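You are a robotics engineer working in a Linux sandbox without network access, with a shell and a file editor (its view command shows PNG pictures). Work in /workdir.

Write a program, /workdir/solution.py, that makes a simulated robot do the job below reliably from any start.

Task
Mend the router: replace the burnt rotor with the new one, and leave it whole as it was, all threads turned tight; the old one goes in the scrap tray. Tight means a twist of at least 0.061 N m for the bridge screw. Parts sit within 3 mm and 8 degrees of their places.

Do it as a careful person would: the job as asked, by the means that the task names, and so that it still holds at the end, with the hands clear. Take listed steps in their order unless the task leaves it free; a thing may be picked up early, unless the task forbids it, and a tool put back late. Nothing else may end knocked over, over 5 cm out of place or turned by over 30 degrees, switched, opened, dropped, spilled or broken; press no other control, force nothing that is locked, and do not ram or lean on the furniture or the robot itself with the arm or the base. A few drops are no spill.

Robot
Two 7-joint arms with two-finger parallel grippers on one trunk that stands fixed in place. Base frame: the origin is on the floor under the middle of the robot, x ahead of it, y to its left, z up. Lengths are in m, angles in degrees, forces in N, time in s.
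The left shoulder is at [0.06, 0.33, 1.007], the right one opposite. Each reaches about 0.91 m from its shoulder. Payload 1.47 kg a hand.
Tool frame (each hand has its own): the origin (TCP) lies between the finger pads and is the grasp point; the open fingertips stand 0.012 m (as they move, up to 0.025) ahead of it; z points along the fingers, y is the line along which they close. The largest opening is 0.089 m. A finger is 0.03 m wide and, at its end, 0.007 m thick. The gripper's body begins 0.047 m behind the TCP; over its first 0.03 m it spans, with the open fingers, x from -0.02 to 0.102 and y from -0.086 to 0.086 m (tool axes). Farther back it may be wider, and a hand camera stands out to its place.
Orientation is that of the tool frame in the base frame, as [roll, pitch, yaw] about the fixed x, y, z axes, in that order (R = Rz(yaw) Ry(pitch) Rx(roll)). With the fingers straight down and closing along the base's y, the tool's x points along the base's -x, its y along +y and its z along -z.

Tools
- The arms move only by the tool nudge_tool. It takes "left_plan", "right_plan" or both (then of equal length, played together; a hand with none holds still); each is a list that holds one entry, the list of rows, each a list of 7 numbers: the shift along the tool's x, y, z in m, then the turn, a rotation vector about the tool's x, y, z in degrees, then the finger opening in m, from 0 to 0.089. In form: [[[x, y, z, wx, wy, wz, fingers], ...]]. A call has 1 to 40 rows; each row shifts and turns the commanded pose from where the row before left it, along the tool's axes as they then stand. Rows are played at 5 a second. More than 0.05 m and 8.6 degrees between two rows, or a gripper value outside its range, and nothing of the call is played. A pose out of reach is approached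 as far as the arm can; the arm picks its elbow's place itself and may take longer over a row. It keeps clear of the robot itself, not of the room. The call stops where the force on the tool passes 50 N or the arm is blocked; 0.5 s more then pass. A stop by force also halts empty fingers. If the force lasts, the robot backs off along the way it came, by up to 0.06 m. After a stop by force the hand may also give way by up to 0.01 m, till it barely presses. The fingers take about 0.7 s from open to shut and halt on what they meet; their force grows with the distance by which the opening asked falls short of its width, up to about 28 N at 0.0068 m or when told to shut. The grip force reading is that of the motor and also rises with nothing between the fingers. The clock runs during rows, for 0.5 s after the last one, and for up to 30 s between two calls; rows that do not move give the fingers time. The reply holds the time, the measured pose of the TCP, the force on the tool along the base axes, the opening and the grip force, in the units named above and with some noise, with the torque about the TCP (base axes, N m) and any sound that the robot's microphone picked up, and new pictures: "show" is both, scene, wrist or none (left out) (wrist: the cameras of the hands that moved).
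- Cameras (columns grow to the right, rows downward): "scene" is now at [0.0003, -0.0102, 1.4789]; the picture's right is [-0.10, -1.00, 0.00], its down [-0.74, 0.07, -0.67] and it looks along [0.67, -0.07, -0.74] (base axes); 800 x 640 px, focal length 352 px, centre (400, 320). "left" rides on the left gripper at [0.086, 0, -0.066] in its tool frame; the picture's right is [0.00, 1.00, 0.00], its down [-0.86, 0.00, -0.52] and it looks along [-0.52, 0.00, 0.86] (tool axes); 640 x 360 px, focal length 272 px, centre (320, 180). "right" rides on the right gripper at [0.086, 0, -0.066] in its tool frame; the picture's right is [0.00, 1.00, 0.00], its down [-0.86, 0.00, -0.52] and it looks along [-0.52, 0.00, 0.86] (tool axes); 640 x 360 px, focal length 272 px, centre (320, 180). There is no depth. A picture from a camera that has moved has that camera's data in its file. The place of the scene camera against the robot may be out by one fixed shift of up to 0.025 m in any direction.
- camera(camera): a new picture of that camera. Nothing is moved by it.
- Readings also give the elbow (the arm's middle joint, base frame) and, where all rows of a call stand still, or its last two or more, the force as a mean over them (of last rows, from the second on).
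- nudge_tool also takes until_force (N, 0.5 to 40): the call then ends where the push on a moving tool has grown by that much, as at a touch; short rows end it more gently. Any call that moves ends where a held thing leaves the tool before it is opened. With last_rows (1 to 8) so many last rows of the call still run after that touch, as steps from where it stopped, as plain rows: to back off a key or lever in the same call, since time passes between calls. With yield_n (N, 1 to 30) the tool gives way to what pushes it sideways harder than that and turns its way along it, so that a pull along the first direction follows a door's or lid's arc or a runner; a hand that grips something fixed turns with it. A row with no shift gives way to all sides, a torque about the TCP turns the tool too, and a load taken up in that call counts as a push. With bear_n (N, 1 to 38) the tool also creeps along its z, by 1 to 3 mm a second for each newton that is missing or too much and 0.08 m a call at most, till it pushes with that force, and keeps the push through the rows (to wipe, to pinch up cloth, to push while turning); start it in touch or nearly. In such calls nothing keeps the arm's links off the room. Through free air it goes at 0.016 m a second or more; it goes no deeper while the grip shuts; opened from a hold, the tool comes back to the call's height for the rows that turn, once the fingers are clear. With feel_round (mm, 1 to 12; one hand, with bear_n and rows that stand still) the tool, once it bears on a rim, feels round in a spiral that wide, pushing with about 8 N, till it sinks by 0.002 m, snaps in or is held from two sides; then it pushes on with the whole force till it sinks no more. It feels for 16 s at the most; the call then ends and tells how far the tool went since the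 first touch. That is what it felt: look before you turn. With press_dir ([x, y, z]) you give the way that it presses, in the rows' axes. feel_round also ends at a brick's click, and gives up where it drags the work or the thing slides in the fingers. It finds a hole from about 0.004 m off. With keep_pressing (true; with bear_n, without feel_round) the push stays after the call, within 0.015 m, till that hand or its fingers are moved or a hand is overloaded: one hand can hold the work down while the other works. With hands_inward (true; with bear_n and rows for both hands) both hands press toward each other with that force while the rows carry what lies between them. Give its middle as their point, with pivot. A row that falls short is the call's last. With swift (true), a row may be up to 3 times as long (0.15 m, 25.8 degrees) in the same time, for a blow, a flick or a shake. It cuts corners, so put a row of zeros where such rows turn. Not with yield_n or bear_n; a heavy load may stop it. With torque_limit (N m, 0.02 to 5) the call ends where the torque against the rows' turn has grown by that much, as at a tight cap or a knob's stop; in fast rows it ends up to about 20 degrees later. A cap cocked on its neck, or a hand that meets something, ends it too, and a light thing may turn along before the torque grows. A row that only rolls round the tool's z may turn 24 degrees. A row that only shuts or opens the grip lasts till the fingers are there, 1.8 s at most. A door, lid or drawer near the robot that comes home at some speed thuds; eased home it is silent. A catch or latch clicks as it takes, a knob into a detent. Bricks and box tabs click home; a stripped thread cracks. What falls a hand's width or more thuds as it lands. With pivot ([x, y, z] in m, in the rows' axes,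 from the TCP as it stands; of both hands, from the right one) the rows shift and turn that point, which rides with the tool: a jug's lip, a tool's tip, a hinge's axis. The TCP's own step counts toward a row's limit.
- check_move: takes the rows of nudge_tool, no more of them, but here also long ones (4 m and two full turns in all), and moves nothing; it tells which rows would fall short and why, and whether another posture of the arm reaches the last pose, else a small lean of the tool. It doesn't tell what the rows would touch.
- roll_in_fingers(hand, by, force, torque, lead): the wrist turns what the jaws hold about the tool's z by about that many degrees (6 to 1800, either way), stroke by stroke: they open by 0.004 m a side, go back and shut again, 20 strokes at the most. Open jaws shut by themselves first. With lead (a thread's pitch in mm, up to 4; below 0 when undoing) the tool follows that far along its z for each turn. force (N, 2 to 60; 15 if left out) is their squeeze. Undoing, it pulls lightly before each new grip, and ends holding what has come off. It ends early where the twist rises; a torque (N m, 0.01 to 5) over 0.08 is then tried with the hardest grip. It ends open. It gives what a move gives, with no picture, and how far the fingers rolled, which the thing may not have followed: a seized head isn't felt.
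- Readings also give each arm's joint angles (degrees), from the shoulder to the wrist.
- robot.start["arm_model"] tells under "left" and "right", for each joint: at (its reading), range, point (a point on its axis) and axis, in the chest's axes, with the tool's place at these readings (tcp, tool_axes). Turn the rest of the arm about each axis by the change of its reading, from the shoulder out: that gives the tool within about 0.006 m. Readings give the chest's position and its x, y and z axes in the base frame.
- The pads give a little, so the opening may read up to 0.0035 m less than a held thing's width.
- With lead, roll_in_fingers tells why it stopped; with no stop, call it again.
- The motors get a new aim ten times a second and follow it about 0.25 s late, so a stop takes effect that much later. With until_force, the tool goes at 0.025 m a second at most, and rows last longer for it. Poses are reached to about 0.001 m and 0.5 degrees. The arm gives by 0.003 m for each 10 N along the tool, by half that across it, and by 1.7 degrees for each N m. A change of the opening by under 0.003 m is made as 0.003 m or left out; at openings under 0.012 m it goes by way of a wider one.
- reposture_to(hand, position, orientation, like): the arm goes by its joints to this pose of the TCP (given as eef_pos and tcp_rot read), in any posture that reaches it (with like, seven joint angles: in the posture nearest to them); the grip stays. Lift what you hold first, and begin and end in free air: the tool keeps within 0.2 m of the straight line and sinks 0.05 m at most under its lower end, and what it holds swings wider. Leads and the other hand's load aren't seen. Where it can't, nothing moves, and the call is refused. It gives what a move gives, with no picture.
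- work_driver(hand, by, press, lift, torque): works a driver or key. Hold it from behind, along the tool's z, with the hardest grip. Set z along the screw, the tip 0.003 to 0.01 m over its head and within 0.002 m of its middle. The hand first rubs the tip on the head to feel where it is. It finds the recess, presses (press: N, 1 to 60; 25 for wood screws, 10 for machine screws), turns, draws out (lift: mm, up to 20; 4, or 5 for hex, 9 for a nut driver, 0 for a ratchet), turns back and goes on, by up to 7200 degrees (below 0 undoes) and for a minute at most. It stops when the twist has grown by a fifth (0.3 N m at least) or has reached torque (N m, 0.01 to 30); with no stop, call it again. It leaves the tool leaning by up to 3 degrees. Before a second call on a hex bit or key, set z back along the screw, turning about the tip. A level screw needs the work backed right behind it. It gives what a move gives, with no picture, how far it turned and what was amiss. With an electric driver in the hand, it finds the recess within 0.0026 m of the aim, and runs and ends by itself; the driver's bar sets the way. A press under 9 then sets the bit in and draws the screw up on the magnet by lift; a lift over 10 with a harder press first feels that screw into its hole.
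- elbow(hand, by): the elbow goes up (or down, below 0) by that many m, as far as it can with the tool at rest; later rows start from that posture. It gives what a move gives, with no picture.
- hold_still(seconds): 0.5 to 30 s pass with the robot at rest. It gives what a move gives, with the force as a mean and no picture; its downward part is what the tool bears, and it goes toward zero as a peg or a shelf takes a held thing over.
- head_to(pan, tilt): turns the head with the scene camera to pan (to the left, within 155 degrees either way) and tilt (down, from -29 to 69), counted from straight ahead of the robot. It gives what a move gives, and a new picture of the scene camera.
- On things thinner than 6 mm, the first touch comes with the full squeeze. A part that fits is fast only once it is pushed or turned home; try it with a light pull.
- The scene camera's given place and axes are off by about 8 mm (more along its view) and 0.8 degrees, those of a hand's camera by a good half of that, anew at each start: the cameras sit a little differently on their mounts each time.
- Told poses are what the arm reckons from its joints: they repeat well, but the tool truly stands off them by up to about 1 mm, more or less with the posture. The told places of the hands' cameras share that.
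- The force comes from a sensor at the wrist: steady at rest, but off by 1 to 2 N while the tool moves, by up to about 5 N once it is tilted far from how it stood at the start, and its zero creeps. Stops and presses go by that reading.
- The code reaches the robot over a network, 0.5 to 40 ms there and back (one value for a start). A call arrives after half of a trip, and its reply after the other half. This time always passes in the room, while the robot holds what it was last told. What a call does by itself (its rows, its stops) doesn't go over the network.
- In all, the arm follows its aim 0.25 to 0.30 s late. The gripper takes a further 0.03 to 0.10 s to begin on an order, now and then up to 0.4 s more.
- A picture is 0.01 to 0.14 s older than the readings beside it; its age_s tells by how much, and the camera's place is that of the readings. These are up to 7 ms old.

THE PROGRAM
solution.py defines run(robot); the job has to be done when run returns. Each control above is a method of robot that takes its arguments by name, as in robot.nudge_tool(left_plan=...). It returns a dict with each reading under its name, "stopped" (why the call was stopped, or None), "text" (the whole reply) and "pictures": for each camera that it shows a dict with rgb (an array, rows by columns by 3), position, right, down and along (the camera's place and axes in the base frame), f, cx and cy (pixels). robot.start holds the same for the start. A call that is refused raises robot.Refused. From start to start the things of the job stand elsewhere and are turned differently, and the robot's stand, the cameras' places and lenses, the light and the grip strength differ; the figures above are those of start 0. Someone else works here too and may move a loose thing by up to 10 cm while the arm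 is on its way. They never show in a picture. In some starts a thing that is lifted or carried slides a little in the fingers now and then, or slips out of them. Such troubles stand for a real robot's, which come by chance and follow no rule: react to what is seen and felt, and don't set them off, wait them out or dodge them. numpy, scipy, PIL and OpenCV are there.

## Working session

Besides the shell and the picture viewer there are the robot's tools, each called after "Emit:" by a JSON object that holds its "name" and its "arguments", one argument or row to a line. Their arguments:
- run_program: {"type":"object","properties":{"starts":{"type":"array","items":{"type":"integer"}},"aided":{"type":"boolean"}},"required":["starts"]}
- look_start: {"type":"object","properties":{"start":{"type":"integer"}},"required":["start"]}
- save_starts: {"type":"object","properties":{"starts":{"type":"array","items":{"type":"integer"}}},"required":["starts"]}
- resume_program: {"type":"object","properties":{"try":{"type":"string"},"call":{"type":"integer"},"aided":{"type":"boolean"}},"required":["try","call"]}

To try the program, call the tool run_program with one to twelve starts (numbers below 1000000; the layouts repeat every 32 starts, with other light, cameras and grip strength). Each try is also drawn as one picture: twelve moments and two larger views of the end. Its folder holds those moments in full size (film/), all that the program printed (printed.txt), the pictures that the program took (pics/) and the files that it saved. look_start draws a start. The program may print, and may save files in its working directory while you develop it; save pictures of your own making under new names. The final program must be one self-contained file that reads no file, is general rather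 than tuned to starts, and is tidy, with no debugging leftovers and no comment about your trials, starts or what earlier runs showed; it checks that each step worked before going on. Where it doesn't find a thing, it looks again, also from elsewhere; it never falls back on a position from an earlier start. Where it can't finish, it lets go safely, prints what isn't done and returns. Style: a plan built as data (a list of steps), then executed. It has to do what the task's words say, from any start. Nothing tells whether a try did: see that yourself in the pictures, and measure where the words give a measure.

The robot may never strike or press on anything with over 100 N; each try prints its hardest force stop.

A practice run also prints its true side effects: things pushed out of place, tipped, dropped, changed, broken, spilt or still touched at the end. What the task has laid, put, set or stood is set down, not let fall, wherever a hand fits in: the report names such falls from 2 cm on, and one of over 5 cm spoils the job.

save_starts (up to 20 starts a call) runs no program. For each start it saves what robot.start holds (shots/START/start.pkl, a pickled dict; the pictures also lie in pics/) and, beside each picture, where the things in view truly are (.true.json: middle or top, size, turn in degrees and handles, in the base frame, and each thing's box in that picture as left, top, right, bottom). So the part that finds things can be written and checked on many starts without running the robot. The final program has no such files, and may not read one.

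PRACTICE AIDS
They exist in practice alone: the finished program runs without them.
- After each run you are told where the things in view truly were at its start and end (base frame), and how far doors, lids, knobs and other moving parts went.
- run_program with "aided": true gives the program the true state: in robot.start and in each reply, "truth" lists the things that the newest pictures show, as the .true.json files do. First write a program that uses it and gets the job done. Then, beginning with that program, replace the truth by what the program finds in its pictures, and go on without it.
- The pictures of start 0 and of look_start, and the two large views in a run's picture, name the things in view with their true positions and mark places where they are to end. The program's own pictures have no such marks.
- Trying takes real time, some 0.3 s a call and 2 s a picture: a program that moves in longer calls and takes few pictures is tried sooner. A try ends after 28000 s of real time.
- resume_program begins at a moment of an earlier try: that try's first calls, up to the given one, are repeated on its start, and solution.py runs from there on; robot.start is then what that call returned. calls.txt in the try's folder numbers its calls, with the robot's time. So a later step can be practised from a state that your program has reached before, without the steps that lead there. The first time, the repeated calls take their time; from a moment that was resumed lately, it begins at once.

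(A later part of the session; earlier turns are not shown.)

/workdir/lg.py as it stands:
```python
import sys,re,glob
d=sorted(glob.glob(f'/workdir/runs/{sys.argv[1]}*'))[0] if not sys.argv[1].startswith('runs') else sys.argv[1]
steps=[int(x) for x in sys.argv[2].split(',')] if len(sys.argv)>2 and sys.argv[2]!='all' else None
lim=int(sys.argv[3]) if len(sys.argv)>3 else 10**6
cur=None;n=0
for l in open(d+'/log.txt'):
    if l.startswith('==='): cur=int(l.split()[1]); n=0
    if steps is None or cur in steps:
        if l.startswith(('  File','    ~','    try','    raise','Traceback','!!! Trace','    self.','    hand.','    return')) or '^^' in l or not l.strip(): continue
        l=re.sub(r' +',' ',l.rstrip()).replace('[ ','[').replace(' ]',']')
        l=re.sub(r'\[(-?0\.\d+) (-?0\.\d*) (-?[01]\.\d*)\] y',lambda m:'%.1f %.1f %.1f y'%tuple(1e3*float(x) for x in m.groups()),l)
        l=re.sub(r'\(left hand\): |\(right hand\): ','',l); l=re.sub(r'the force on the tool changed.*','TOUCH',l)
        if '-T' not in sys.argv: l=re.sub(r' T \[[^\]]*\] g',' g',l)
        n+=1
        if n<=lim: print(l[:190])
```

View /workdir/runs/026_start3/film.png

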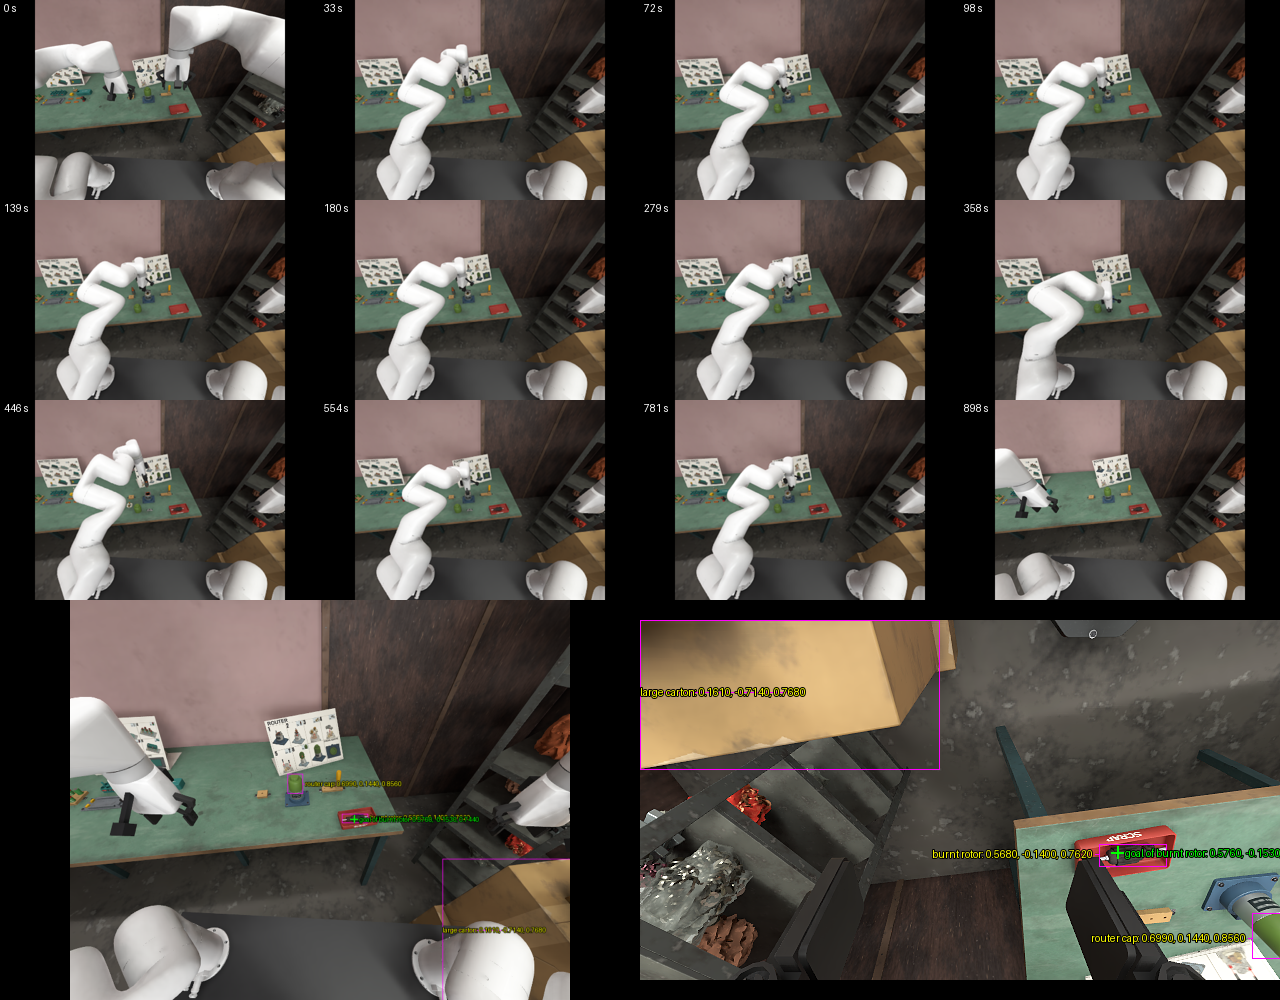

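```bash
cd /workdir && cat runs/026_start3/printed.txt | tail -30; python lg.py 026_start3 14,16,18,22,23 60 -T | cut -c1-170
```

```text
  miss [ 1.  -0.3 72.5]
  miss [-0.2 -0.5 72.7]
  miss [-0.3  0.2 72.8]
  miss [ 0.4  0.1 72.5]
  miss [-0.9 -0.1 72.8]
  miss [ 0.5  0.4 72.9]
  miss [ 0.7  0.2 72.9]
  miss [-1.9  0.6 73.2]
  miss [ 1.1 -0.1 41.6]
  miss [ 0.9  0.2 42.5]
  miss [ 0.2  0.1 44.4]
  miss [-0.4  0.5 43.3]
  miss [-0.5  0.5 45.8]
  miss [-1.1  0.6 48.2]
  miss [-0.9 -0.1 41.3]
end: t 898.3 calls 313 pictures 47
=== 14 put the new rotor in (call 150, t 437)
 151 445.7 travel.move l n38 697.2 148.1 1007.9 y279 l12 e [-0.3 -0.1 -0.6] F [0. 0. -4.] T [0. 0.01 0.] g 0.0227
 T new rotor [(0.698, 0.143, 0.957, 153.0, 1)]
 T bridge screw [(0.55, 0.139, 0.75, 156.0, 0), (0.558, 0.093, 0.75, 148.0, 0)]
 picture p14_026.pkl
 HELD new rotor was [-0.55 0.78 20.00 | -0.08 -167.80 -0.72] change [-1.53 -0.00 -0.02 | 0.00 1.25 0.00]
 153 447.6 put_in.move l n6 697.1 148.0 936.6 y279 l12 e [-0.4 -0.2 -0.6] F [-0.2 -0.3 -4.2] T [0.03 -0.03 0.01] g 0.0227
 T new rotor [(0.698, 0.143, 0.886, 153.0, 1)]
 picture p14_027.pkl
 HELD new rotor was [-0.55 0.78 20.00 | -0.08 -167.80 -0.72] change [-0.67 0.00 -0.75 | -0.00 2.90 -0.00] TAKEN
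 155 448.6 put_in.move l n2 697.5 148.8 933.2 y279 l15 e [0.1 0.3 2.5] F [-0.7 1.2 2.] T [-0.02 0.11 -0.03] g 0.0227
 T new rotor [(0.698, 0.142, 0.883, 153.0, 3)]
 156 449.9 put_in.feel l n40 697.5 148.7 933.2 y279 l15 e [0.1 0.2 76.5] F [0.7 0.1 -2.4] T [0.01 -0.02 0.01] g 0.0227 4 TOUCH
 MISSED [0.96 -0.29 72.47]
 157 450.9 put_in.move l n2 697.7 148.3 935.8 y279 l15 e [0.3 -0.2 -0.4] F [0.2 0.1 -3.9] T [0. 0.03 -0.01] g 0.0227
 T new rotor [(0.698, 0.141, 0.886, 153.0, 3)]
 158 451.9 put_in.move l n2 697.6 148.3 935.8 y279 l15 e [0.2 -0.2 -0.4] F [0.2 -0.2 -4.] T [0.02 0.03 0.] g 0.0227
 159 453.7 put_in.feel l n40 698.0 148.2 933.4 y279 l15 e [0.6 -0.3 76.7] F [0.2 0. -3.1] T [0. -0.01 0.] g 0.0227 6 TOUCH
 T new rotor [(0.698, 0.141, 0.883, 153.0, 3)]
 MISSED [-0.19 -0.51 72.69]
 160 454.6 put_in.move l n2 698.0 148.3 936.2 y279 l15 e [0.6 -0.2 -0.2] F [0.1 0. -4.3] T [0. 0.02 0.] g 0.0227
 T new rotor [(0.699, 0.141, 0.886, 153.0, 3)]
 161 455.6 put_in.move l n2 697.1 148.1 936.0 y279 l15 e [-0.1 -0.4 -0.4] F [0.2 -0.2 -4.2] T [0.02 0.02 0.] g 0.0227
 T new rotor [(0.698, 0.141, 0.886, 153.0, 3)]
 162 457.4 put_in.feel l n40 697.3 148.0 933.5 y279 l15 e [0.1 -0.5 76.8] F [0.4 0.1 -3.1] T [-0.01 0.03 0.] g 0.0227 6 TOUCH
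 T new rotor [(0.698, 0.141, 0.884, 153.0, 3)]
 MISSED [-0.28 0.21 72.79]
 163 458.4 put_in.move l n2 697.4 148.0 936.2 y279 l15 e [0.2 -0.5 -0.3] F [0.2 -0.1 -4.2] T [0.01 0.02 0.] g 0.0227
 T new rotor [(0.698, 0.141, 0.886, 153.0, 2)]
 164 459.3 put_in.move l n2 697.3 148.0 936.1 y279 l15 e [0.1 -0.9 -0.4] F [0.2 -0.1 -4.2] T [0.01 0.04 0.] g 0.0227
 165 461.1 put_in.feel l n40 697.5 148.9 933.2 y279 l15 e [0.3 0. 76.5] F [-0.3 -0.2 -3.1] T [-0.03 -0.05 0.01] g 0.0227 6 TOUCH
 T new rotor [(0.698, 0.142, 0.883, 153.0, 3)]
 MISSED [0.38 0.06 72.5]
 166 462.1 put_in.move l n2 697.6 149.0 936.3 y279 l15 e [0.4 0.1 0.1] F [-0.1 -0.4 -4.] T [0.07 -0.02 0.01] g 0.0227
 T new rotor [(0.698, 0.142, 0.886, 153.0, 3)]
 167 463.0 put_in.move l n2 697.6 147.6 936.1 y279 l15 e [0. 0.1 -0.1] F [-0.7 1.2 -4.] T [0.06 -0.01 0.] g 0.0227
 T new rotor [(0.698, 0.141, 0.886, 153.0, 2)]
 168 464.8 put_in.feel l n40 697.7 147.4 933.5 y279 l15 e [0.1 -0.1 76.8] F [0.3 0.2 -3.2] T [0.03 0.01 0.] g 0.0227 6 TOUCH
 T new rotor [(0.699, 0.141, 0.884, 154.0, 2)]
 MISSED [-0.94 -0.09 72.79]
 169 465.8 put_in.move l n2 697.9 147.1 936.4 y279 l15 e [0.3 -0.4 -0.1] F [0.2 -0.2 -4.1] T [0.03 0.04 0.] g 0.0227
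 T new rotor [(0.699, 0.141, 0.887, 154.0, 2)]
 170 466.8 put_in.move l n2 696.8 149.0 936.2 y279 l15 e [-0.1 -0.4 -0.3] F [-0.3 -0.1 -3.9] T [0.01 -0.04 0.02] g 0.0227
 T new rotor [(0.698, 0.143, 0.886, 154.0, 2)]
 171 468.6 put_in.feel l n40 697.0 148.9 933.6 y279 l15 e [0.1 -0.5 76.9] F [0.5 -0.1 -3.] T [-0.03 0. 0.] g 0.0227 7 TOUCH
 T new rotor [(0.698, 0.142, 0.884, 154.0, 2)]
 MISSED [0.46 0.37 72.9]
 172 469.6 put_in.move l n2 697.1 148.9 936.4 y279 l15 e [0.2 -0.5 -0.2] F [0.1 0.5 -4.1] T [-0.07 0.01 0.] g 0.0227
 T new rotor [(0.698, 0.143, 0.886, 154.0, 2)]
 173 470.6 put_in.move l n2 697.1 148.8 936.5 y279 l15 e [0.1 -1.1 -0.1] F [0.2 0.4 -4.] T [-0.07 0.02 -0.01] g 0.0227
 T new rotor [(0.698, 0.142, 0.886, 154.0, 2)]
 174 472.4 put_in.feel l n40 697.2 149.0 933.6 y279 l15 e [0.2 -0.9 76.9] F [0.2 -0.3 -3.1] T [0.05 -0.02 0.02] g 0.0227 6 TOUCH
 T new rotor [(0.698, 0.142, 0.884, 154.0, 2)]
 MISSED [0.72 0.15 72.89]
 175 473.3 put_in.move l n2 697.3 149.5 936.1 y279 l15 e [0.3 -0.4 -0.5] F [0.2 -0.2 -4.] T [0.04 0.03 0.] g 0.0227
 T new rotor [(0.698, 0.143, 0.886, 154.0, 2)]
 176 474.3 put_in.move l n2 697.5 146.6 936.2 y279 l15 e [0.3 -0.7 -0.4] F [0. 0.6 -4.2] T [0.1 0.02 0.] g 0.0227
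 T new rotor [(0.698, 0.14, 0.886, 154.0, 2)]
 177 476.0 put_in.feel l n40 697.3 146.4 933.9 y279 l15 e [0.1 -0.9 77.2] F [0.1 0.7 -2.9] T [0. 0.01 0.] g 0.0224 6 TOUCH
 T new rotor [(0.698, 0.14, 0.884, 154.0, 1)]
=== 16 put the brush ring on (call 215, t 541)
 216 543.7 travel.move l n11 698.4 141.6 938.9 y99 l-0 e [0.1 -1.1 -0.4] F [0.1 0.2 -0.4] T [-0.03 0.01 0.01] g 0.056
 T brush ring [(0.698, 0.144, 0.919, -81.0, 0)]
 picture p16_032.pkl
 HELD brush ring was [-0.74 0.00 14.85 | -0.00 180.00 0.00] change [1.22 0.00 -1.23 | -0.00 1.51 0.00]
 218 545.4 put_in.move l n5 698.0 142.2 892.5 y99 l-0 e [-0.3 -0.5 -0.1] F [-0.1 0.1 -0.5] T [-0.02 -0.01 0.02] g 0.056
 T brush ring [(0.698, 0.145, 0.873, -80.0, 0)]
 picture p16_033.pkl
 HELD brush ring was [-0.74 0.00 14.85 | -0.00 180.00 0.00] change [1.54 -0.00 -2.07 | 0.00 1.40 -0.00]
 220 546.4 put_in.move l n2 698.3 142.0 885.8 y99 l-0 e [-0. -0.7 0.2] F [0.1 0. -0.3] T [0. 0.02 0.02] g 0.056
 T brush ring [(0.698, 0.145, 0.866, -80.0, 0)]
 221 553.7 put_in.feel l n35 698.7 141.8 854.8 y99 l-0 e [0.4 -0.9 4.2] F [0.3 0. 0.6] T [-0.02 0.05 0.02] g 0.056 34 TOUCH
 T brush ring [(0.699, 0.144, 0.835, -80.0, 0)]
 222 555.3 put_in.fingers l n4 698.7 141.8 854.8 y99 l-0 e [0.4 -0.9 0.] F [0.2 0. 0.1] T [-0.01 0.03 0.02] g 0.0738
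 223 556.9 put_in.move l n5 698.2 141.7 905.1 y99 l-0 e [-0.1 -1. 0.3] F [-0.1 -0.4 -0.8] T [0.05 -0.01 0.01] g 0.0738
 picture p16_034.pkl
=== 18 put the bridge on (call 234, t 570)
 235 572.2 travel.move l n10 698.0 142.2 947.6 y99 l0 e [-0.2 -1.1 -0.2] F [0. 0.3 -1.] T [-0.05 -0.01 0.01] g 0.0241
 T bearing bridge [(0.698, 0.144, 0.92, -81.0, 0)]
 T bridge screw [(0.695, 0.167, 0.916, 156.0, 0), (0.702, 0.121, 0.916, 148.0, 0)]
 picture p18_038.pkl
 HELD bridge was [-0.05 -0.06 21.25 | 0.00 -179.80 0.31] change [0.43 0.00 -0.98 | -0.00 -0.39 -0.00]
 237 573.7 put_in.move l n4 698.3 142.1 913.9 y99 l0 e [0.1 -1.2 -0.1] F [-0.3 -0.1 -0.8] T [0.01 -0.05 0.01] g 0.0241
 T bearing bridge [(0.698, 0.144, 0.886, -81.0, 0)]
 T bridge screw [(0.695, 0.167, 0.883, 156.0, 0), (0.702, 0.121, 0.882, 148.0, 0)]
 picture p18_039.pkl
 HELD bridge was [-0.05 -0.06 21.25 | 0.00 -179.80 0.31] change [-0.22 0.00 -0.02 | -0.00 0.04 -0.00]
 239 574.7 put_in.move l n2 698.4 142.3 906.8 y99 l0 e [0.2 -1. -0.2] F [0.2 0.1 -0.8] T [-0.02 0.03 0.01] g 0.0241
 T bearing bridge [(0.699, 0.144, 0.879, -81.0, 0)]
 T bridge screw [(0.695, 0.167, 0.876, 156.0, 0), (0.702, 0.121, 0.875, 148.0, 0)]
 240 580.2 put_in.feel l n25 698.1 142.9 886.0 y99 l0 e [-0.1 -0.4 4.] F [0. 0.1 0.1] T [-0.02 -0.02 0.02] g 0.0241 25 TOUCH
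 T bearing bridge [(0.698, 0.144, 0.858, -81.0, 0)]
 T bridge screw [(0.695, 0.167, 0.859, 155.0, 0), (0.702, 0.121, 0.859, 148.0, 0)]
 241 581.7 put_in.fingers l n4 698.1 142.9 886.0 y99 l0 e [-0.1 -0.4 0.] F [0. -0.1 -0.4] T [0.02 0. 0.02] g 0.0416
 242 583.3 put_in.move l n5 698.1 142.5 936.0 y99 l0 e [-0.1 -0.8 0.] F [0. -0.1 0.2] T [0.01 0. 0.01] g 0.0416
 picture p18_040.pkl
=== 22 put the cap on (call 295, t 856)
 296 859.0 travel.move l n11 698.2 142.7 957.4 y99 l0 e [-0. -0.5 0.2] F [0.2 -0.2 -0.5] T [0.05 0.04 0.01] g 0.0661
 T router cap [(0.699, 0.144, 0.947, -81.0, 0)]
 T bridge screw [(0.702, 0.121, 0.854, 121.0, 0)]
 picture p22_044.pkl
 HELD cap was [-0.25 -0.07 10.45 | 0.00 -179.80 0.16] change [0.03 -0.00 -0.91 | -0.00 -0.00 0.00]
 298 860.5 put_in.move l n4 698.1 142.1 928.2 y99 l0 e [-0.1 -1.1 -0.] F [0. 0.2 -0.4] T [-0.02 0. 0.01] g 0.0661
 T router cap [(0.698, 0.143, 0.918, -81.0, 0)]
 picture p22_045.pkl
 HELD cap was [-0.25 -0.07 10.45 | 0.00 -179.80 0.16] change [-0.36 0.00 0.02 | -0.00 -0.21 -0.00]
 300 861.5 put_in.move l n2 698.0 142.2 921.5 y99 l0 e [-0.2 -1. 0.3] F [0. -0.1 -0.6] T [0.03 0. 0.02] g 0.0661
 T router cap [(0.698, 0.144, 0.911, -81.0, 0)]
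 301 870.1 put_in.feel l n40 698.4 142.4 881.0 y99 l0 e [0.2 -0.8 18.8] F [0.2 0.1 -0.2] T [0. 0.04 0.02] g 0.0661
 T router cap [(0.699, 0.144, 0.871, -81.0, 0)]
 302 874.0 put_in.feel l n19 698.5 142.3 867.7 y99 l0 e [0.3 -0.9 5.5] F [0.2 0.2 0.6] T [-0.01 0.01 0.01] g 0.0661 17 TOUCH
 T router cap [(0.699, 0.143, 0.857, -81.0, 0)]
 303 875.5 put_in.fingers l n4 698.5 142.3 867.7 y99 l0 e [0.3 -0.9 0.] F [0. 0.1 0.1] T [-0.01 0.01 0.01] g 0.0836
 T router cap [(0.699, 0.144, 0.857, -81.0, 0)]
 304 877.1 put_in.move l n5 697.9 142.5 917.6 y99 l0 e [-0.3 -0.7 -0.1] F [0. 0.3 0.1] T [-0.04 0.01 0.01] g 0.0836
 picture p22_046.pkl
=== 23 press the cap home (call 305, t 877)
 306 878.1 press_cap.move l n2 698.6 142.4 935.8 y99 l0 e [0.4 -1.1 -0.6] F [0.1 -0.4 0.] T [0.07 0.02 0.01] g 0.0836
 307 880.1 press_cap.fingers l n4 698.4 142.4 935.9 y99 l0 e [0.2 -1.1 -0.5] F [0.2 -0.3 -0.1] T [0.06 0.04 0.01] g 0.0
 308 887.7 press_cap.feel l n35 698.8 142.9 918.5 y99 l0 e [0.6 -0.6 17.2] F [-7.8 1.9 21.2] T [0.13 0.17 0.04] g 0.0 snap
 T router cap [(0.699, 0.144, 0.856, -81.0, 0)]
 309 888.9 press_cap.move l n3 697.9 142.4 956.6 y99 l0 e [-0.3 -1.1 0.2] F [-0.2 0. -0.2] T [0. -0.02 0.01] g 0.0
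 310 890.9 press_cap.fingers l n4 697.9 142.6 956.3 y99 l0 e [-0.3 -0.9 -0.] F [-0.2 0. -0.1] T [0.01 -0.02 0.01] g 0.0886
 picture p23_047.pkl
```

```bash
cd /workdir && wc -l old/*.py core.py lib.py && grep -l -i "driver" old/*.py; for f in old/e12.py old/e13.py old/e14.py; do echo "#### $f"; cat $f; done; ls runs
```

```text
   17 old/e1.py
   22 old/e10.py
   35 old/e11.py
   26 old/e12.py
   20 old/e13.py
   28 old/e14.py
   12 old/e2.py
   20 old/e3.py
   31 old/e4.py
   17 old/e5.py
    9 old/e6.py
   24 old/e7.py
   17 old/e8.py
   13 old/e9.py
   83 core.py
   70 lib.py
  444 total
old/e7.py
old/e9.py
#### old/e12.py
def run(robot):
    L,R,st=setup(robot)
    R.go([0.35,-0.25,1.0]); R.go(None,down(0))
    c=np.array([0.5487,0.094,0])
    B=np.array([0.44,0.11,0]); G=np.array([0.44,0.02,0])
    L.go(B+[0,0,0.92]); L.go(B+[0,0,0.79],step=0.02); L.go(B+[0,0,0.77],step=0.001,until_force=2,tag='bridge down')
    L.go(g=0.04,still=3); L.go(L.p+[0,0,0.04],still=2); L.snap('a'); print(tr(st,'bearing bridge'),tr(st,'bridge screw'))
    L.go(B+[0,0,0.91],g=0.072); L.go(c+[0,0,0.91],still=2); L.snap('b')
    L.go(c+[0,0,0.8545],step=0.01); L.fine(c+[0,0,0.8545],down(99)); L.go(g=0,still=4); L.snap('c')
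    for k in range(4):
        L.go(L.p+[0,0,0.0015],still=1); print('    ',tr(st,'brush ring'))
    L.go(c+[0,0,0.91],step=0.004); L.go(G+[0,0,0.91]); L.go(G+[0,0,0.78],step=0.02); L.go(G+[0,0,0.76],step=0.001,until_force=2,tag='ring down')
    L.go(g=0.072,still=3); L.go(L.p+[0,0,0.04],still=2); L.snap('d'); print(tr(st,'brush ring'))
    L.go(G+[0,0,0.91],g=0.04); L.go(c+[0,0,0.91],still=2); L.snap('e')
    print('MARK',st['last']['time_s'])
    L.go(c+[0,0,0.86],step=0.01); L.fine(c+[0,0,0.86],down(99)); L.go(g=0,still=4); L.snap('f')
    for k in range(4):
        L.go(L.p+[0,0,0.0015],still=1); print('    ',tr(st,'burnt rotor'))
    L.go(c+[0,0,0.975],step=0.005); print('    ',tr(st,'burnt rotor')); L.snap('g')
    L.go([0.549,0.25,0.975])
    R.go([0.45,0,1.0])
    R.look(c+[0,0,0.83],0.17,0,-25); R.snap('h')
    R.look(c+[0,0,0.83],0.15,0,10); R.snap('i')
    R.go([0.35,-0.2,1.0],down(0))
    L.go(c+[0,0,0.975])
    print('MARK',st['last']['time_s'])
#### old/e13.py
def run(robot):
    L,R,st=setup(robot)
    c=np.array([0.5490,0.094,0])
    B=np.array([0.4405,0.1097,0]); G=np.array([0.44,0.02,0])
    def trial(name,z0,z1,offs,step=0.003):
        for d in offs:
            p=c+[d[0]*1e-3,d[1]*1e-3,0]; Rr=down(99+(d[2] if len(d)>2 else 0))
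            L.quiet=True; L.go(p+[0,0,z0],Rr,step=0.01); L.fine(p+[0,0,z0],Rr,1); L.quiet=False
            L.go(L.p*[1,1,0]+[0,0,z1],step=step,until_force=3,tag=f'{name} {d}'); print('    ',tr(st,name))
        L.quiet=True
    trial('burnt rotor',0.935,0.857,[(0,2),(2,0),(0,-3.5),(3.5,0),(0,0)],0.005)
    L.go(g=0.04,still=3); L.go(c+[0,0,0.91],still=2); print('REL',tr(st,'burnt rotor'))
    L.go(G+[0,0,0.91],g=0.072); L.go(G+[0,0,0.7735]); L.fine(G+[0,0,0.7735],down(99)); L.go(g=0,still=4)
    L.go(G+[0,0,0.91]); L.go(c+[0,0,0.91]); L.snap('a')
    trial('brush ring',0.89,0.852,[(0,1.5),(1.5,0),(0,-3),(3,0),(0,0,4),(0,0)])
    L.go(g=0.072,still=3); L.go(c+[0,0,0.91],still=2); print('REL',tr(st,'brush ring'))
    L.go(B+[0,0,0.91],g=0.04); L.go(B+[0,0,0.7785]); L.fine(B+[0,0,0.7785],down(99)); L.go(g=0,still=4)
    L.go(B+[0,0,0.92]); L.go(c+[0,0,0.92]); L.snap('b')
    trial('bearing bridge',0.908,0.883,[(0,1),(1,0),(0,-2),(-2,0),(0,0,3),(0,0,-5),(0,0)],0.002)
    L.go(g=0.04,still=3); L.go(c+[0,0,0.91],still=2); print('REL',tr(st,'bearing bridge'),tr(st,'bridge screw')); L.snap('c')
#### old/e14.py
def run(robot):
    L,R,st=setup(robot)
    c=np.array([0.5487,0.094,0])
    def mean(n=4):
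        T=[];F=[]
        for i in range(n):
            st['last']=robot.hold_still(seconds=0.5); T.append(L.get('torque')); F.append(L.get('force'))
        F=np.mean(F,0);T=np.mean(T,0); r=L.pos-s; 
        return np.round(F,1),round(T[2]+r[0]*F[1]-r[1]*F[0],3)
    for sg in (-1,1):
        s=c+Rot.from_euler('z',9,degrees=True).apply([0,0.023*sg,0])
        def pose(a,z,off=0.010*sg):
            Rr=down(99+a); return s+[0,0,z]-Rr.apply([off,0,0]),Rr
        L.go(*pose(30,0.91),g=0.014,still=2); L.fine(*pose(30,0.91))
        z=0.8857
        L.go(*pose(30,z),step=0.003); print(mean())
        L.quiet=True
        if sg<0:
            L.go(g=0,still=3)
            for a in range(25,-35,-5):
                L.go(*pose(a,z)); print(a,mean(),L.get('opening'),tr(st,'bridge screw')[-1])
            L.go(g=0.013,still=2); L.go(*pose(0,z)); L.go(*pose(30,z))
        for n in (12,12,7,7,3,3,3,3):
            way=[(*pose(30,z),0)]+[(*pose(30-60*(i+1)/n,z),0) for i in range(n)]
            L.play(path(L,way),swift=True); print(n,L.get('opening'),L.get('force'),[t[1] for t in tr(st,'bridge screw')])
            way=[(*pose(-30,z),0.013)]+[(*pose(a,z),0.013) for a in (-10,10,30,30)]
            L.play(path(L,way),swift=True)
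        L.go(L.p+[0,0,0.025])
003_start8
004_start8
005_start8
006_start8
007_start8
008_start8
009_start8
010_start8
011_start8
012_start8
013_start8
014_start8
015_start8
016_start8
017_start8
018_start8
019_start8
020_start12
020_start14
020_start17
020_start2
020_start7
020_start9
021_start14
021_start7
021_start8
022_start2
022_start21
022_start3
022_start8
023_start2
023_start21
023_start3
023_start8
024_start2
024_start21
024_start3
024_start8
025_start3
026_start0
026_start1
026_start11
026_start2
026_start21
026_start3
026_start8
026_start9
```

```bash
cd /workdir && cat old/e7.py old/e8.py old/e9.py old/e10.py; for r in 009 010 011 012 013; do echo "## $r"; grep -n "def run" -A3 runs/${r}_start8/solution.py | head -5; wc -l runs/${r}_start8/printed.txt; done
```

```text
def run(robot):
    L,R,st=setup(robot)
    R.go([0.35,-0.35,1.1])
    c=np.array([0.549,0.094,0])
    L.go(c+[0,0,0.96],down(9))
    L.go(c+[0,0,0.866],step=0.01); L.fine(c+[0,0,0.866],down(9))
    L.go(g=0,still=5)
    L.go(c+[0,0,0.874],step=0.001); L.go(c+[0,0,0.95],step=0.01)
    L.go([0.43,0.22,0.95]); L.go([0.43,0.22,0.80]); L.go([0.43,0.22,0.78],until_force=3,step=0.002)
    L.go(g=0.089,still=4); L.go(L.p+[0,0,0.2]); L.snap('a')
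    print('MARK',st['last']['time_s'])
    L.go([0.4,0.3,1.05])
    d=np.array([0.632,-0.1155,0])
    R.go(d+[0,0,0.93],down(-81),still=2); R.snap('d0')
    R.go(d+[0,0,0.85],step=0.01); R.fine(d+[0,0,0.85],down(-81)); R.snap('d1')
    R.go(g=0,still=5); R.snap('d2')
    R.go(d+[0,0,0.92],step=0.005); R.snap('d3'); print(tr(st,'hex screwdriver'))
    R.go(d+[0,0,0.98])
    s=c+Rot.from_euler('z',9,degrees=True).apply([0,-0.023,0])
    R.go(s+[0,0,0.98]); R.go(s+[0,0,0.967],step=0.005,still=2); R.snap('d4'); print(tr(st,'hex screwdriver'),tr(st,'bridge screw'))
    for k in range(3):
        rep=robot.work_driver(hand='right',by=-720,press=10,lift=5); st['last']=rep; R.sync(); R.say()
        print(rep['time_s'],rep['text'][rep['text'].find('head pan'):]); print(tr(st,'hex screwdriver'),tr(st,'bridge screw'))
        R.snap(f'w{k}')
def run(robot):
    L,R,st=setup(robot)
    c=np.array([0.5487,0.094,0])
    s=c+Rot.from_euler('z',9,degrees=True).apply([0,0.023,0])
    def pose(a,z,off=0.011):
        Rr=down(99+a); return s+[0,0,z]-Rr.apply([off,0,0]),Rr
    L.go(*pose(0,0.93),g=0.018,still=2); L.snap('s0')
    L.go(*pose(0,0.895),step=0.01);L.fine(*pose(0,0.895)); L.snap('s1')
    L.go(*pose(0,0.883),step=0.001,until_force=2,tag='touch'); z=L.pos[2]+0.0007
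    L.go(*pose(0,z),still=2); L.snap('s2')
    L.go(g=0,still=5); L.snap('s3')
    for a in range(5,45,5):
        L.go(*pose(a,z),still=2,tag=str(a)); print('    ',tr(st,'bridge screw'))
    L.snap('s4')
    for a in range(35,-25,-5):
        L.go(*pose(a,z),still=2,tag=str(a)); print('    ',tr(st,'bridge screw'))
    L.snap('s5')
def run(robot):
    L,R,st=setup(robot)
    R.quiet=True
    def mean(n=4):
        T=[];F=[]
        for i in range(n):
            st['last']=robot.hold_still(seconds=0.5); T.append(R.get('torque')); F.append(R.get('force'))
        return np.round(np.mean(F,0),1),np.round(np.mean(T,0),3)
    p=R.pos+[0,0,-0.0005]
    print(mean())
    for a in list(range(4,40,4))+[50,60,50,40,30,20,10]+list(range(5,-100,-5)):
        rep=R.go(p,down(-81+a),astep=4)
        print(a,R.pos,*mean(),tr(st,'bridge screw')[-1],tr(st,'hex screwdriver')[0][1:],rep.get('heard',''))
import time
def run(robot):
    L,R,st=setup(robot)
    c=np.array([0.5487,0.094,0])
    s=c+Rot.from_euler('z',9,degrees=True).apply([0,0.023,0])
    def pose(a,z,off=0.010):
        Rr=down(99+a); return s+[0,0,z]-Rr.apply([off,0,0]),Rr
    L.go(*pose(-30,0.90),g=0.014,still=2)
    z=0.8852
    L.go(*pose(-30,z),step=0.003,until_force=3)
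    for k in range(18):
        way=[]
        for j in range(4):
            way+=[(*pose(-30,z),0)]
            for a in (-10,10,30,30): z+=0.0008/24; way+=[(*pose(a,z),0)]
            way+=[(*pose(30,z),0.013)]
            for a in (10,-10,-30,-30): way+=[(*pose(a,z),0.013)]
        t0=time.time()
        rep=L.play(path(L,way),swift=True); L.say(f'{k} t={rep["time_s"]} {time.time()-t0:.1f}')
        print('    ',tr(st,'bridge screw')[0])
        if rep['stopped']: break
    L.snap('a')
## 009
63:def run(robot):
64-    L,R,st=setup(robot)
65-    c=np.array([0.549,0.094,0])
66-    L.go(c+[0,0,0.897],step=0.01); L.fine(c+[0,0,0.897],down(30))
34 runs/009_start8/printed.txt
## 010
63:def run(robot):
64-    L,R,st=setup(robot)
65-    c=np.array([0.549,0.094,0])
66-    a=30
32 runs/010_start8/printed.txt
## 011
63:def run(robot):
64-    L,R,st=setup(robot)
65-    R.go([0.35,-0.35,1.1])
66-    c=np.array([0.549,0.094,0])
40 runs/011_start8/printed.txt
## 012
63:def run(robot):
64-    L,R,st=setup(robot)
65-    c=np.array([0.5487,0.094,0])
66-    s=c+Rot.from_euler('z',9,degrees=True).apply([0,0.023,0])
47 runs/012_start8/printed.txt
## 013
63:def run(robot):
64-    L,R,st=setup(robot)
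65-    s=np.array([0.5523,0.0713,0])
66-    def mean():
15 runs/013_start8/printed.txt
```

```bash
cd /workdir && for r in 013 014 015; do echo "## $r"; sed -n '/def run/,$p' runs/${r}_start8/solution.py; cut -c1-220 runs/${r}_start8/printed.txt | head -70; done; ls runs/013_start8 runs/011_start8
```

```text
## 013
def run(robot):
    L,R,st=setup(robot)
    s=np.array([0.5523,0.0713,0])
    def mean():
        T=[];F=[]
        for i in range(3):
            st['last']=robot.hold_still(seconds=0.5); T.append(R.get('torque')); F.append(R.get('force'))
        return np.mean(F,0),np.mean(T,0)
    for yaw in (-81,-96,-111):
      for d in ([0,0],[1,0],[-1,0],[0,1],[0,-1]):
        p=s+[d[0]*1e-3,d[1]*1e-3,0]
        R.quiet=True
        R.go(p+[0,0,0.964],down(yaw),step=0.003); R.fine(p+[0,0,0.964],down(yaw),1)
        R.quiet=False
        R.go(R.p+[0,0,-0.009],step=0.001,until_force=4,tag=f'{yaw} {d}')
-81 [0, 0] r [0.5522 0.0719 0.9581] e [-0.2  0.1  2.5] [-0.   0.2 -0.2] F [-0.3 -0.1  0.6] T [ 0.04 -0.05  0.  ] g 0.0258 19.8 J7 -67.4  stopped in row 10 (right hand): the force on the tool changed by as much as was ask
-81 [1, 0] r [0.5532 0.0715 0.9613] e [ 0.1 -0.5  6.1] [ 0.1 -0.4 -0.2] F [-0.1  0.1  0.4] T [-0.01 -0.04 -0.01] g 0.0258 19.8 J7 -67.4  stopped in row 8 (right hand): the force on the tool changed by as much as was aske
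-81 [-1, 0] r [0.5518 0.0714 0.9583] e [-0.1 -0.1  2.7] [0.1 0.1 0.3] F [-0.9 -0.4  3.1] T [-0.01  0.04 -0.01] g 0.0258 19.5 J7 -67.3  
-81 [0, 1] r [0.5528 0.0721 0.9614] e [ 0.2 -0.1  7. ] [0.1 0.1 0.3] F [-0.1  0.1  0.6] T [-0.01 -0.05  0.  ] g 0.0258 20.5 J7 -67.1  stopped in row 7 (right hand): the force on the tool changed by as much as was asked; 
-81 [0, -1] r [0.5528 0.0706 0.9613] e [-0.   0.2  5.9] [-0.4  0.1 -0.2] F [-0.2  0.   0.4] T [ 0.   -0.05 -0.02] g 0.0258 19.6 J7 -67.1  stopped in row 8 (right hand): the force on the tool changed by as much as was ask
-96 [0, 0] r [0.5519 0.0713 0.9602] e [ 0.1 -0.2  5.5] [ 0.4 -0.2 -0. ] F [0.  0.  0.5] T [ 0.02 -0.06 -0.01] g 0.0258 20.2 J7 -52.6  stopped in row 9 (right hand): the force on the tool changed by as much as was asked; 
-96 [1, 0] r [0.5535 0.0708 0.9613] e [ 0.2 -0.2  6.1] [-0.2  0.3  0.1] F [-0.1 -0.1  0.3] T [ 0.02 -0.05 -0.02] g 0.0258 20.3 J7 -52.7  stopped in row 8 (right hand): the force on the tool changed by as much as was aske
-96 [-1, 0] r [0.5513 0.0709 0.9612] e [-0.4  0.2  6.2] [-0.1 -0.1  0.1] F [-0.2  0.3  0.2] T [-0.02 -0.05  0.  ] g 0.0258 20.0 J7 -52.7  stopped in row 8 (right hand): the force on the tool changed by as much as was ask
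-96 [0, 1] r [0.5519 0.0721 0.9603] e [-0.1 -0.2  5.6] [-0.1 -0.1  0.1] F [-0.1  0.1  0.7] T [ 0.02 -0.03 -0.02] g 0.0258 20.2 J7 -52.6  stopped in row 9 (right hand): the force on the tool changed by as much as was aske
-96 [0, -1] r [0.5521 0.0713 0.9601] e [0.3 0.6 4.6] [ 0.5 -0.1 -0.4] F [0.  0.9 0.4] T [ 0.08 -0.08  0.01] g 0.0258 19.7 J7 -52.4  stopped in row 9 (right hand): the force on the tool changed by as much as was asked; th
-111 [0, 0] r [0.553  0.0719 0.9612] e [ 0.2 -0.7  6.2] [-0.5 -0.1  0.2] F [ 0.1 -0.1  0.7] T [ 0.02 -0.03  0.  ] g 0.0258 20.4 J7 -37.8  stopped in row 8 (right hand): the force on the tool changed by as much as was ask
-111 [1, 0] r [0.5533 0.0704 0.9613] e [-0.5 -0.4  6.6] [ 0.4  0.5 -0.2] F [-0.1 -0.2  0.5] T [ 0.02 -0.06 -0.01] g 0.0258 20.1 J7 -38.1  stopped in row 8 (right hand): the force on the tool changed by as much as was ask
-111 [-1, 0] r [0.5509 0.0712 0.9613] e [0.1 0.2 6. ] [-0.1 -0.1  0.3] F [ 0.  -0.1  0.6] T [ 0.03 -0.03 -0.02] g 0.0258 20.0 J7 -37.9  stopped in row 8 (right hand): the force on the tool changed by as much as was asked
-111 [0, 1] r [0.5532 0.0721 0.9615] e [0.4 0.1 6.2] [-0.1 -0.1 -0.2] F [-0.1  0.2  0.4] T [-0.01 -0.04  0.  ] g 0.0258 19.7 J7 -37.6  stopped in row 8 (right hand): the force on the tool changed by as much as was asked;
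-111 [0, -1] r [0.552  0.0697 0.9614] e [-0.8  0.   6.1] [-0.1  0.   0.3] F [-0.1  0.1  0.2] T [ 0.04 -0.05  0.  ] g 0.0258 19.7 J7 -38.4  stopped in row 7 (right hand): the force on the tool changed by as much as was as
## 014
def run(robot):
    L,R,st=setup(robot)
    R.quiet=True
    def mean(n=4):
        T=[];F=[]
        for i in range(n):
            st['last']=robot.hold_still(seconds=0.5); T.append(R.get('torque')); F.append(R.get('force'))
        return np.round(np.mean(F,0),1),np.round(np.mean(T,0),3)
    p=R.pos+[0,0,-0.0005]
    print(mean())
    for a in list(range(4,40,4))+[50,60,50,40,30,20,10]+list(range(5,-100,-5)):
        rep=R.go(p,down(-81+a),astep=4)
        print(a,R.pos,*mean(),tr(st,'bridge screw')[-1],tr(st,'hex screwdriver')[0][1:],rep.get('heard',''))
(array([-0.3, -0.1,  0.2]), array([ 0.04 , -0.053, -0.005]))
4 [0.5517 0.0721 0.9581] [-2.1  0.   0.4] [-0.023  0.108 -0.01 ] ([0.552, 0.071, 0.854], -81.0, 0) (-77.0, 0) 
8 [0.5519 0.0718 0.9581] [-0.3  0.   0. ] [-0.01  -0.025 -0.018] ([0.552, 0.071, 0.854], -81.0, 0) (-73.0, 0) 
12 [0.5518 0.0719 0.9581] [-0.4  0.1  0.3] [-0.008 -0.053 -0.03 ] ([0.552, 0.071, 0.854], -78.0, 0) (-69.0, 0) 
16 [0.5518 0.0719 0.9581] [-0.3 -0.2  0.2] [ 0.04  -0.028 -0.025] ([0.552, 0.071, 0.854], -74.0, 0) (-65.0, 0) 
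20 [0.5516 0.0718 0.958 ] [-1.5  0.   0.3] [-0.032  0.082 -0.025] ([0.552, 0.071, 0.854], -69.0, 0) (-61.0, 0) 
24 [0.5518 0.0716 0.958 ] [-1.5 -0.2  0.5] [-0.002  0.1   -0.028] ([0.552, 0.071, 0.854], -65.0, 0) (-57.0, 0) 
28 [0.5518 0.0715 0.958 ] [-1.5 -0.2 -0. ] [ 0.008  0.103 -0.02 ] ([0.552, 0.071, 0.854], -61.0, 0) (-53.0, 0) 
32 [0.552  0.0714 0.958 ] [-0.3  0.  -0.2] [ 0.002 -0.018 -0.017] ([0.552, 0.071, 0.854], -56.0, 0) (-49.0, 0) 
36 [0.5519 0.0715 0.9581] [-0.3  0.   0.2] [-0.012 -0.048 -0.012] ([0.552, 0.071, 0.854], -52.0, 0) (-45.0, 0) 
50 [0.5522 0.0718 0.9584] [-1.9 -0.4  0.2] [-0.028  0.075 -0.022] ([0.552, 0.071, 0.855], -38.0, 0) (-31.0, 0) 
60 [0.552  0.0715 0.9584] [-0.2  0.2  0.2] [-0.008 -0.035 -0.01 ] ([0.552, 0.071, 0.855], -28.0, 0) (-21.0, 0) 
50 [0.552  0.0715 0.9584] [-0.3  0.  -0. ] [ 0.    -0.05  -0.002] ([0.552, 0.071, 0.855], -29.0, 0) (-31.0, 0) 
40 [0.552  0.0715 0.9584] [-0.2 -0.2  0. ] [ 0.015 -0.025 -0.01 ] ([0.552, 0.071, 0.855], -34.0, 0) (-41.0, 0) 
30 [0.5521 0.0714 0.9584] [-0.2  0.  -0. ] [ 0.008 -0.03   0.   ] ([0.552, 0.071, 0.855], -44.0, 0) (-51.0, 0) 
20 [0.552  0.0715 0.9583] [-0.2  0.   0.1] [-0.008 -0.035 -0.008] ([0.552, 0.071, 0.854], -54.0, 0) (-61.0, 0) 
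10 [0.5522 0.0713 0.9582] [-0.3  0.2 -0.1] [-0.02  -0.03  -0.002] ([0.552, 0.071, 0.854], -64.0, 0) (-71.0, 0) 
5 [0.5521 0.0716 0.9582] [-0.2  0.  -0.1] [ 0.02  -0.03  -0.005] ([0.552, 0.071, 0.854], -67.0, 0) (-76.0, 0) 
0 [0.5521 0.0715 0.9582] [-0.3  0.  -0.3] [ 0.015 -0.04   0.01 ] ([0.552, 0.071, 0.854], -72.0, 0) (-81.0, 0) 
-5 [0.5521 0.0715 0.9582] [-0.2  0.1 -0. ] [-0.008 -0.035  0.02 ] ([0.552, 0.071, 0.854], -77.0, 0) (-86.0, 0) 
-10 [0.5521 0.0716 0.9582] [-0.1  0.4  0.2] [-0.04  -0.022  0.032] ([0.552, 0.071, 0.854], -82.0, 0) (-91.0, 0) 
-15 [0.5521 0.0717 0.9582] [-2.   0.5  0.2] [-0.038  0.1    0.045] ([0.552, 0.071, 0.854], -87.0, 0) (-96.0, 0) 
-20 [0.552  0.0717 0.9582] [-0.1  0.4 -0.1] [ 0.005 -0.04   0.06 ] ([0.552, 0.071, 0.854], -92.0, 0) (-101.0, 0) 
-25 [0.5521 0.0716 0.9584] [ 0.2  0.4 -0. ] [-0.042  0.005  0.08 ] ([0.552, 0.071, 0.854], -96.0, 0) (-106.0, 0) 
-30 [0.5522 0.0717 0.9584] [0.2 0.4 0. ] [-0.03  -0.045  0.098] ([0.552, 0.071, 0.854], -101.0, 0) (-111.0, 0) 
-35 [0.552  0.0717 0.9584] [0.4 0.5 0. ] [-0.058  0.02   0.122] ([0.552, 0.071, 0.854], -104.0, 0) (-114.0, 0) 
-40 [0.5522 0.0719 0.9584] [0.2 0.4 0.1] [-0.032 -0.035  0.12 ] ([0.552, 0.071, 0.854], -105.0, 0) (-115.0, 0) 
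-45 [0.5523 0.072  0.9583] [0.4 0.6 0.2] [-0.078 -0.008  0.107] ([0.552, 0.071, 0.854], -106.0, 0) (-115.0, 0) 
-50 [0.5524 0.0718 0.9583] [-0.1 -0.2  0.2] [ 0.01  -0.04   0.068] ([0.552, 0.071, 0.854], -106.0, 0) (-115.0, 0) 
-55 [0.5524 0.0717 0.9583] [-0.2 -0.2  0.4] [-0.01  -0.008  0.055] ([0.552, 0.071, 0.854], -106.0, 0) (-115.0, 0) 
-60 [0.5524 0.0718 0.9583] [0.2 0.2 0.4] [-0.03  -0.012  0.15 ] ([0.552, 0.071, 0.854], -108.0, 0) (-118.0, 0) 
-65 [0.5526 0.0716 0.9583] [-0.  -0.   0.3] [-0.032  0.01   0.165] ([0.552, 0.071, 0.854], -112.0, 0) (-122.0, 0) 
-70 [0.5524 0.0716 0.958 ] [ 0.3  0.  -0. ] [ 0.01  -0.028  0.183] ([0.552, 0.071, 0.854], -116.0, 0) (-127.0, 0) 
-75 [0.5524 0.0715 0.958 ] [ 0.1 -0.   0.4] [-0.025 -0.008  0.185] ([0.552, 0.071, 0.854], -121.0, 0) (-131.0, 0) 
-80 [0.5524 0.0715 0.958 ] [0.3 0.2 0.2] [ 0.018 -0.002  0.232] ([0.552, 0.071, 0.854], -125.0, 0) (-135.0, 0) 
-85 [0.5525 0.0715 0.958 ] [ 0.1 -0.2  0.2] [ 0.008 -0.01   0.228] ([0.552, 0.071, 0.854], -128.0, 0) (-139.0, 0) 
-90 [0.5525 0.0714 0.9579] [0.4 0.3 0.1] [-0.058  0.     0.222] ([0.552, 0.071, 0.854], -129.0, 0) (-140.0, 0) 
-95 [0.5525 0.0713 0.9579] [-0.1 -0.2  0.4] [ 0.012 -0.018  0.227] ([0.552, 0.071, 0.854], -130.0, 0) (-140.0, 0) 
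## 015
def run(robot):
    L,R,st=setup(robot)
    c=np.array([0.5487,0.094,0])
    s=c+Rot.from_euler('z',9,degrees=True).apply([0,0.023,0])
    def pose(a,z,off=0.010):
        Rr=down(99+a); return s+[0,0,z]-Rr.apply([off,0,0]),Rr
    L.go(*pose(-30,0.90),g=0.014,still=2)
    z=0.8852
    L.go(*pose(-30,z),step=0.003,until_force=3)
    for k in range(18):
        way=[]
        for j in range(4):
            way+=[(*pose(-30,z),0)]
            for a in (-10,10,30,30): z+=0.0008/24; way+=[(*pose(a,z),0)]
            way+=[(*pose(30,z),0.013)]
            for a in (10,-10,-30,-30): way+=[(*pose(a,z),0.013)]
        t0=time.time()
        rep=L.play(path(L,way),swift=True); L.say(f'{k} t={rep["time_s"]} {time.time()-t0:.1f}')
        print('    ',tr(st,'bridge screw')[0])
        if rep['stopped']: break
    L.snap('a')
 l [0.5478 0.1259 0.8982] e [-0.9 -0.2 -1.8] [ 0.   0.4 -0. ] F [ 0.  -0.3  0. ] T [0.05 0.   0.  ] g 0.0141 0.0 J7 -97.6  
 l [0.5484 0.1257 0.885 ] e [-0.3 -0.4 -0.2] [-0.   0.4 -0. ] F [-0.5  0.1  0.8] T [-0.01 -0.03 -0.01] g 0.0141 0.0 J7 -98.3  stopped in row 5 (left hand): the force on the tool changed by as much as was asked; the comma
0 t=41.6 15.7 l [0.5484 0.1262 0.885 ] e [-0.3  0.1 -0.7] [0.2 0.  0. ] F [-0.1  0.1  0. ] T [-0.02 -0.01  0.  ] g 0.0125 0.0 J7 -97.6  
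     ([0.545, 0.117, 0.855], 159.0, 0)
1 t=51.8 13.1 l [0.548  0.1262 0.8851] e [-0.7  0.1 -1.2] [ 0.1 -0.1 -0. ] F [-0.1 -0.2  0.1] T [ 0.04 -0.01 -0.01] g 0.0129 0.0 J7 -97.6  
     ([0.545, 0.117, 0.855], 39.0, 0)
2 t=61.9 12.6 l [0.5483 0.1258 0.8855] e [-0.4 -0.3 -1.3] [ 0.1 -0.3 -0.2] F [-0.2 -0.2  0. ] T [ 0.03 -0.02 -0.01] g 0.0129 0.0 J7 -97.5  
     ([0.545, 0.117, 0.856], -81.0, 0)
3 t=72.1 10.7 l [0.5482 0.1261 0.8852] e [-0.5  0.  -2.1] [ 0.3 -0.3  0.1] F [-0.1 -0.1  0.1] T [ 0.02 -0.02  0.  ] g 0.0129 0.0 J7 -96.3  
     ([0.545, 0.117, 0.857], 160.0, 0)
4 t=82.3 9.0 l [0.5484 0.1262 0.885 ] e [-0.3  0.1 -2.9] [ 0.  -0.2 -0.1] F [ 0.  -0.1 -0.3] T [ 0.04  0.   -0.01] g 0.0129 0.1 J7 -97.5  
     ([0.545, 0.117, 0.857], 39.0, 0)
5 t=93.0 10.6 l [0.5483 0.126  0.8852] e [-0.4 -0.1 -3.2] [ 0.2 -0.3  0.2] F [ 0.  -0.2  0. ] T [ 0.04 -0.01 -0.01] g 0.0129 0.0 J7 -96.2  
     ([0.545, 0.117, 0.858], -83.0, 0)
6 t=103.2 10.2 l [0.5487 0.1261 0.8851] e [ 0.   0.  -3.8] [-0.  -0.3 -0. ] F [-0.1 -0.2  0.1] T [ 0.04 -0.01  0.  ] g 0.0129 0.0 J7 -96.9  
     ([0.545, 0.117, 0.858], 158.0, 0)
7 t=113.4 10.3 l [0.5488 0.1259 0.885 ] e [ 0.1 -0.2 -4.5] [ 0.2 -0.2  0.1] F [-0.4 -0.2  0.1] T [ 0.03 -0.06 -0.01] g 0.0129 0.1 J7 -96.7  
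     ([0.545, 0.117, 0.859], 38.0, 0)
8 t=123.5 10.0 l [0.5482 0.1266 0.8852] e [-0.5  0.5 -4.8] [ 0.2 -0.4 -0. ] F [-0.4 -0.4 -0.1] T [ 0.07 -0.05 -0.01] g 0.0129 0.0 J7 -96.8  
     ([0.545, 0.117, 0.859], -83.0, 0)
9 t=133.7 10.6 l [0.5479 0.1265 0.8852] e [-0.8  0.4 -5.3] [-0.1 -0.1  0. ] F [-0.2  0.1  0.1] T [-0.01 -0.02 -0.01] g 0.0129 0.0 J7 -97.0  
     ([0.545, 0.117, 0.859], 167.0, 0)
10 t=143.8 9.3 l [0.5483 0.1264 0.8856] e [-0.4  0.3 -5.5] [ 0.1 -0.1  0.2] F [-0.2 -0.1  0.2] T [ 0.02 -0.03 -0.02] g 0.0133 0.1 J7 -96.6  
     ([0.545, 0.117, 0.859], 56.0, 0)
11 t=154.0 9.8 l [0.549  0.127  0.8853] e [ 0.3  0.9 -6.3] [ 0.1 -0.1 -0. ] F [-0.1 -0.3  0.1] T [ 0.05  0.   -0.02] g 0.0133 0.2 J7 -96.8  
     ([0.545, 0.117, 0.859], -61.0, 0)
12 t=164.2 11.4 l [0.5488 0.1264 0.8851] e [ 0.1  0.3 -7. ] [-0.1 -0.2 -0. ] F [-0.1 -0.4  0.2] T [ 0.06 -0.02 -0.01] g 0.0133 0.2 J7 -96.1  
     ([0.545, 0.117, 0.859], 174.0, 0)
13 t=174.3 11.4 l [0.5488 0.1263 0.885 ] e [ 0.1  0.2 -7.7] [-0.  -0.   0.1] F [-0.1 -0.2  0.1] T [ 0.04 -0.02 -0.01] g 0.0133 0.2 J7 -95.9  
     ([0.545, 0.117, 0.859], 55.0, 0)
14 t=184.9 10.3 l [0.5488 0.1267 0.8852] e [ 0.1  0.6 -8. ] [ 0.  -0.2 -0.1] F [-0.2 -0.2  0.2] T [ 0.04 -0.02 -0.01] g 0.0133 0.1 J7 -96.6  
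     ([0.545, 0.117, 0.859], -64.0, 0)
15 t=195.5 9.4 l [0.5487 0.1269 0.8852] e [ 0.   0.8 -8.5] [ 0.2 -0.2  0.1] F [-0.3  0.   0. ] T [ 0.   -0.04 -0.01] g 0.0133 0.1 J7 -96.3  
     ([0.545, 0.117, 0.859], 180.0, 0)
16 t=205.7 9.2 l [0.5489 0.1265 0.8851] e [ 0.2  0.4 -9.2] [ 0.1 -0.3 -0.1] F [ 0.  -0.1  0. ] T [ 0.02  0.   -0.01] g 0.0133 0.1 J7 -95.7  
     ([0.545, 0.117, 0.859], 82.0, 0)
17 t=215.4 9.4 l [0.5484 0.1265 0.885 ] e [-0.3  0.4 -9.8] [ 0.1 -0.3 -0.2] F [-0.1  0.   0.2] T [ 0.02 -0.01 -0.01] g 0.0133 0.0 J7 -96.1  
     ([0.545, 0.117, 0.859], -36.0, 0)
runs/011_start8:
a.pkl
a.png
calls.txt
d0.pkl
d0.png
d1.pkl
d1.png
d2.pkl
d2.png
d3.pkl
d3.png
d4.pkl
d4.png
film
film.png
pics
printed.txt
solution.py
w0.pkl
w0.png
w1.pkl
w1.png
w2.pkl
w2.png

runs/013_start8:
calls.txt
film
film.png
pics
printed.txt
solution.py
```

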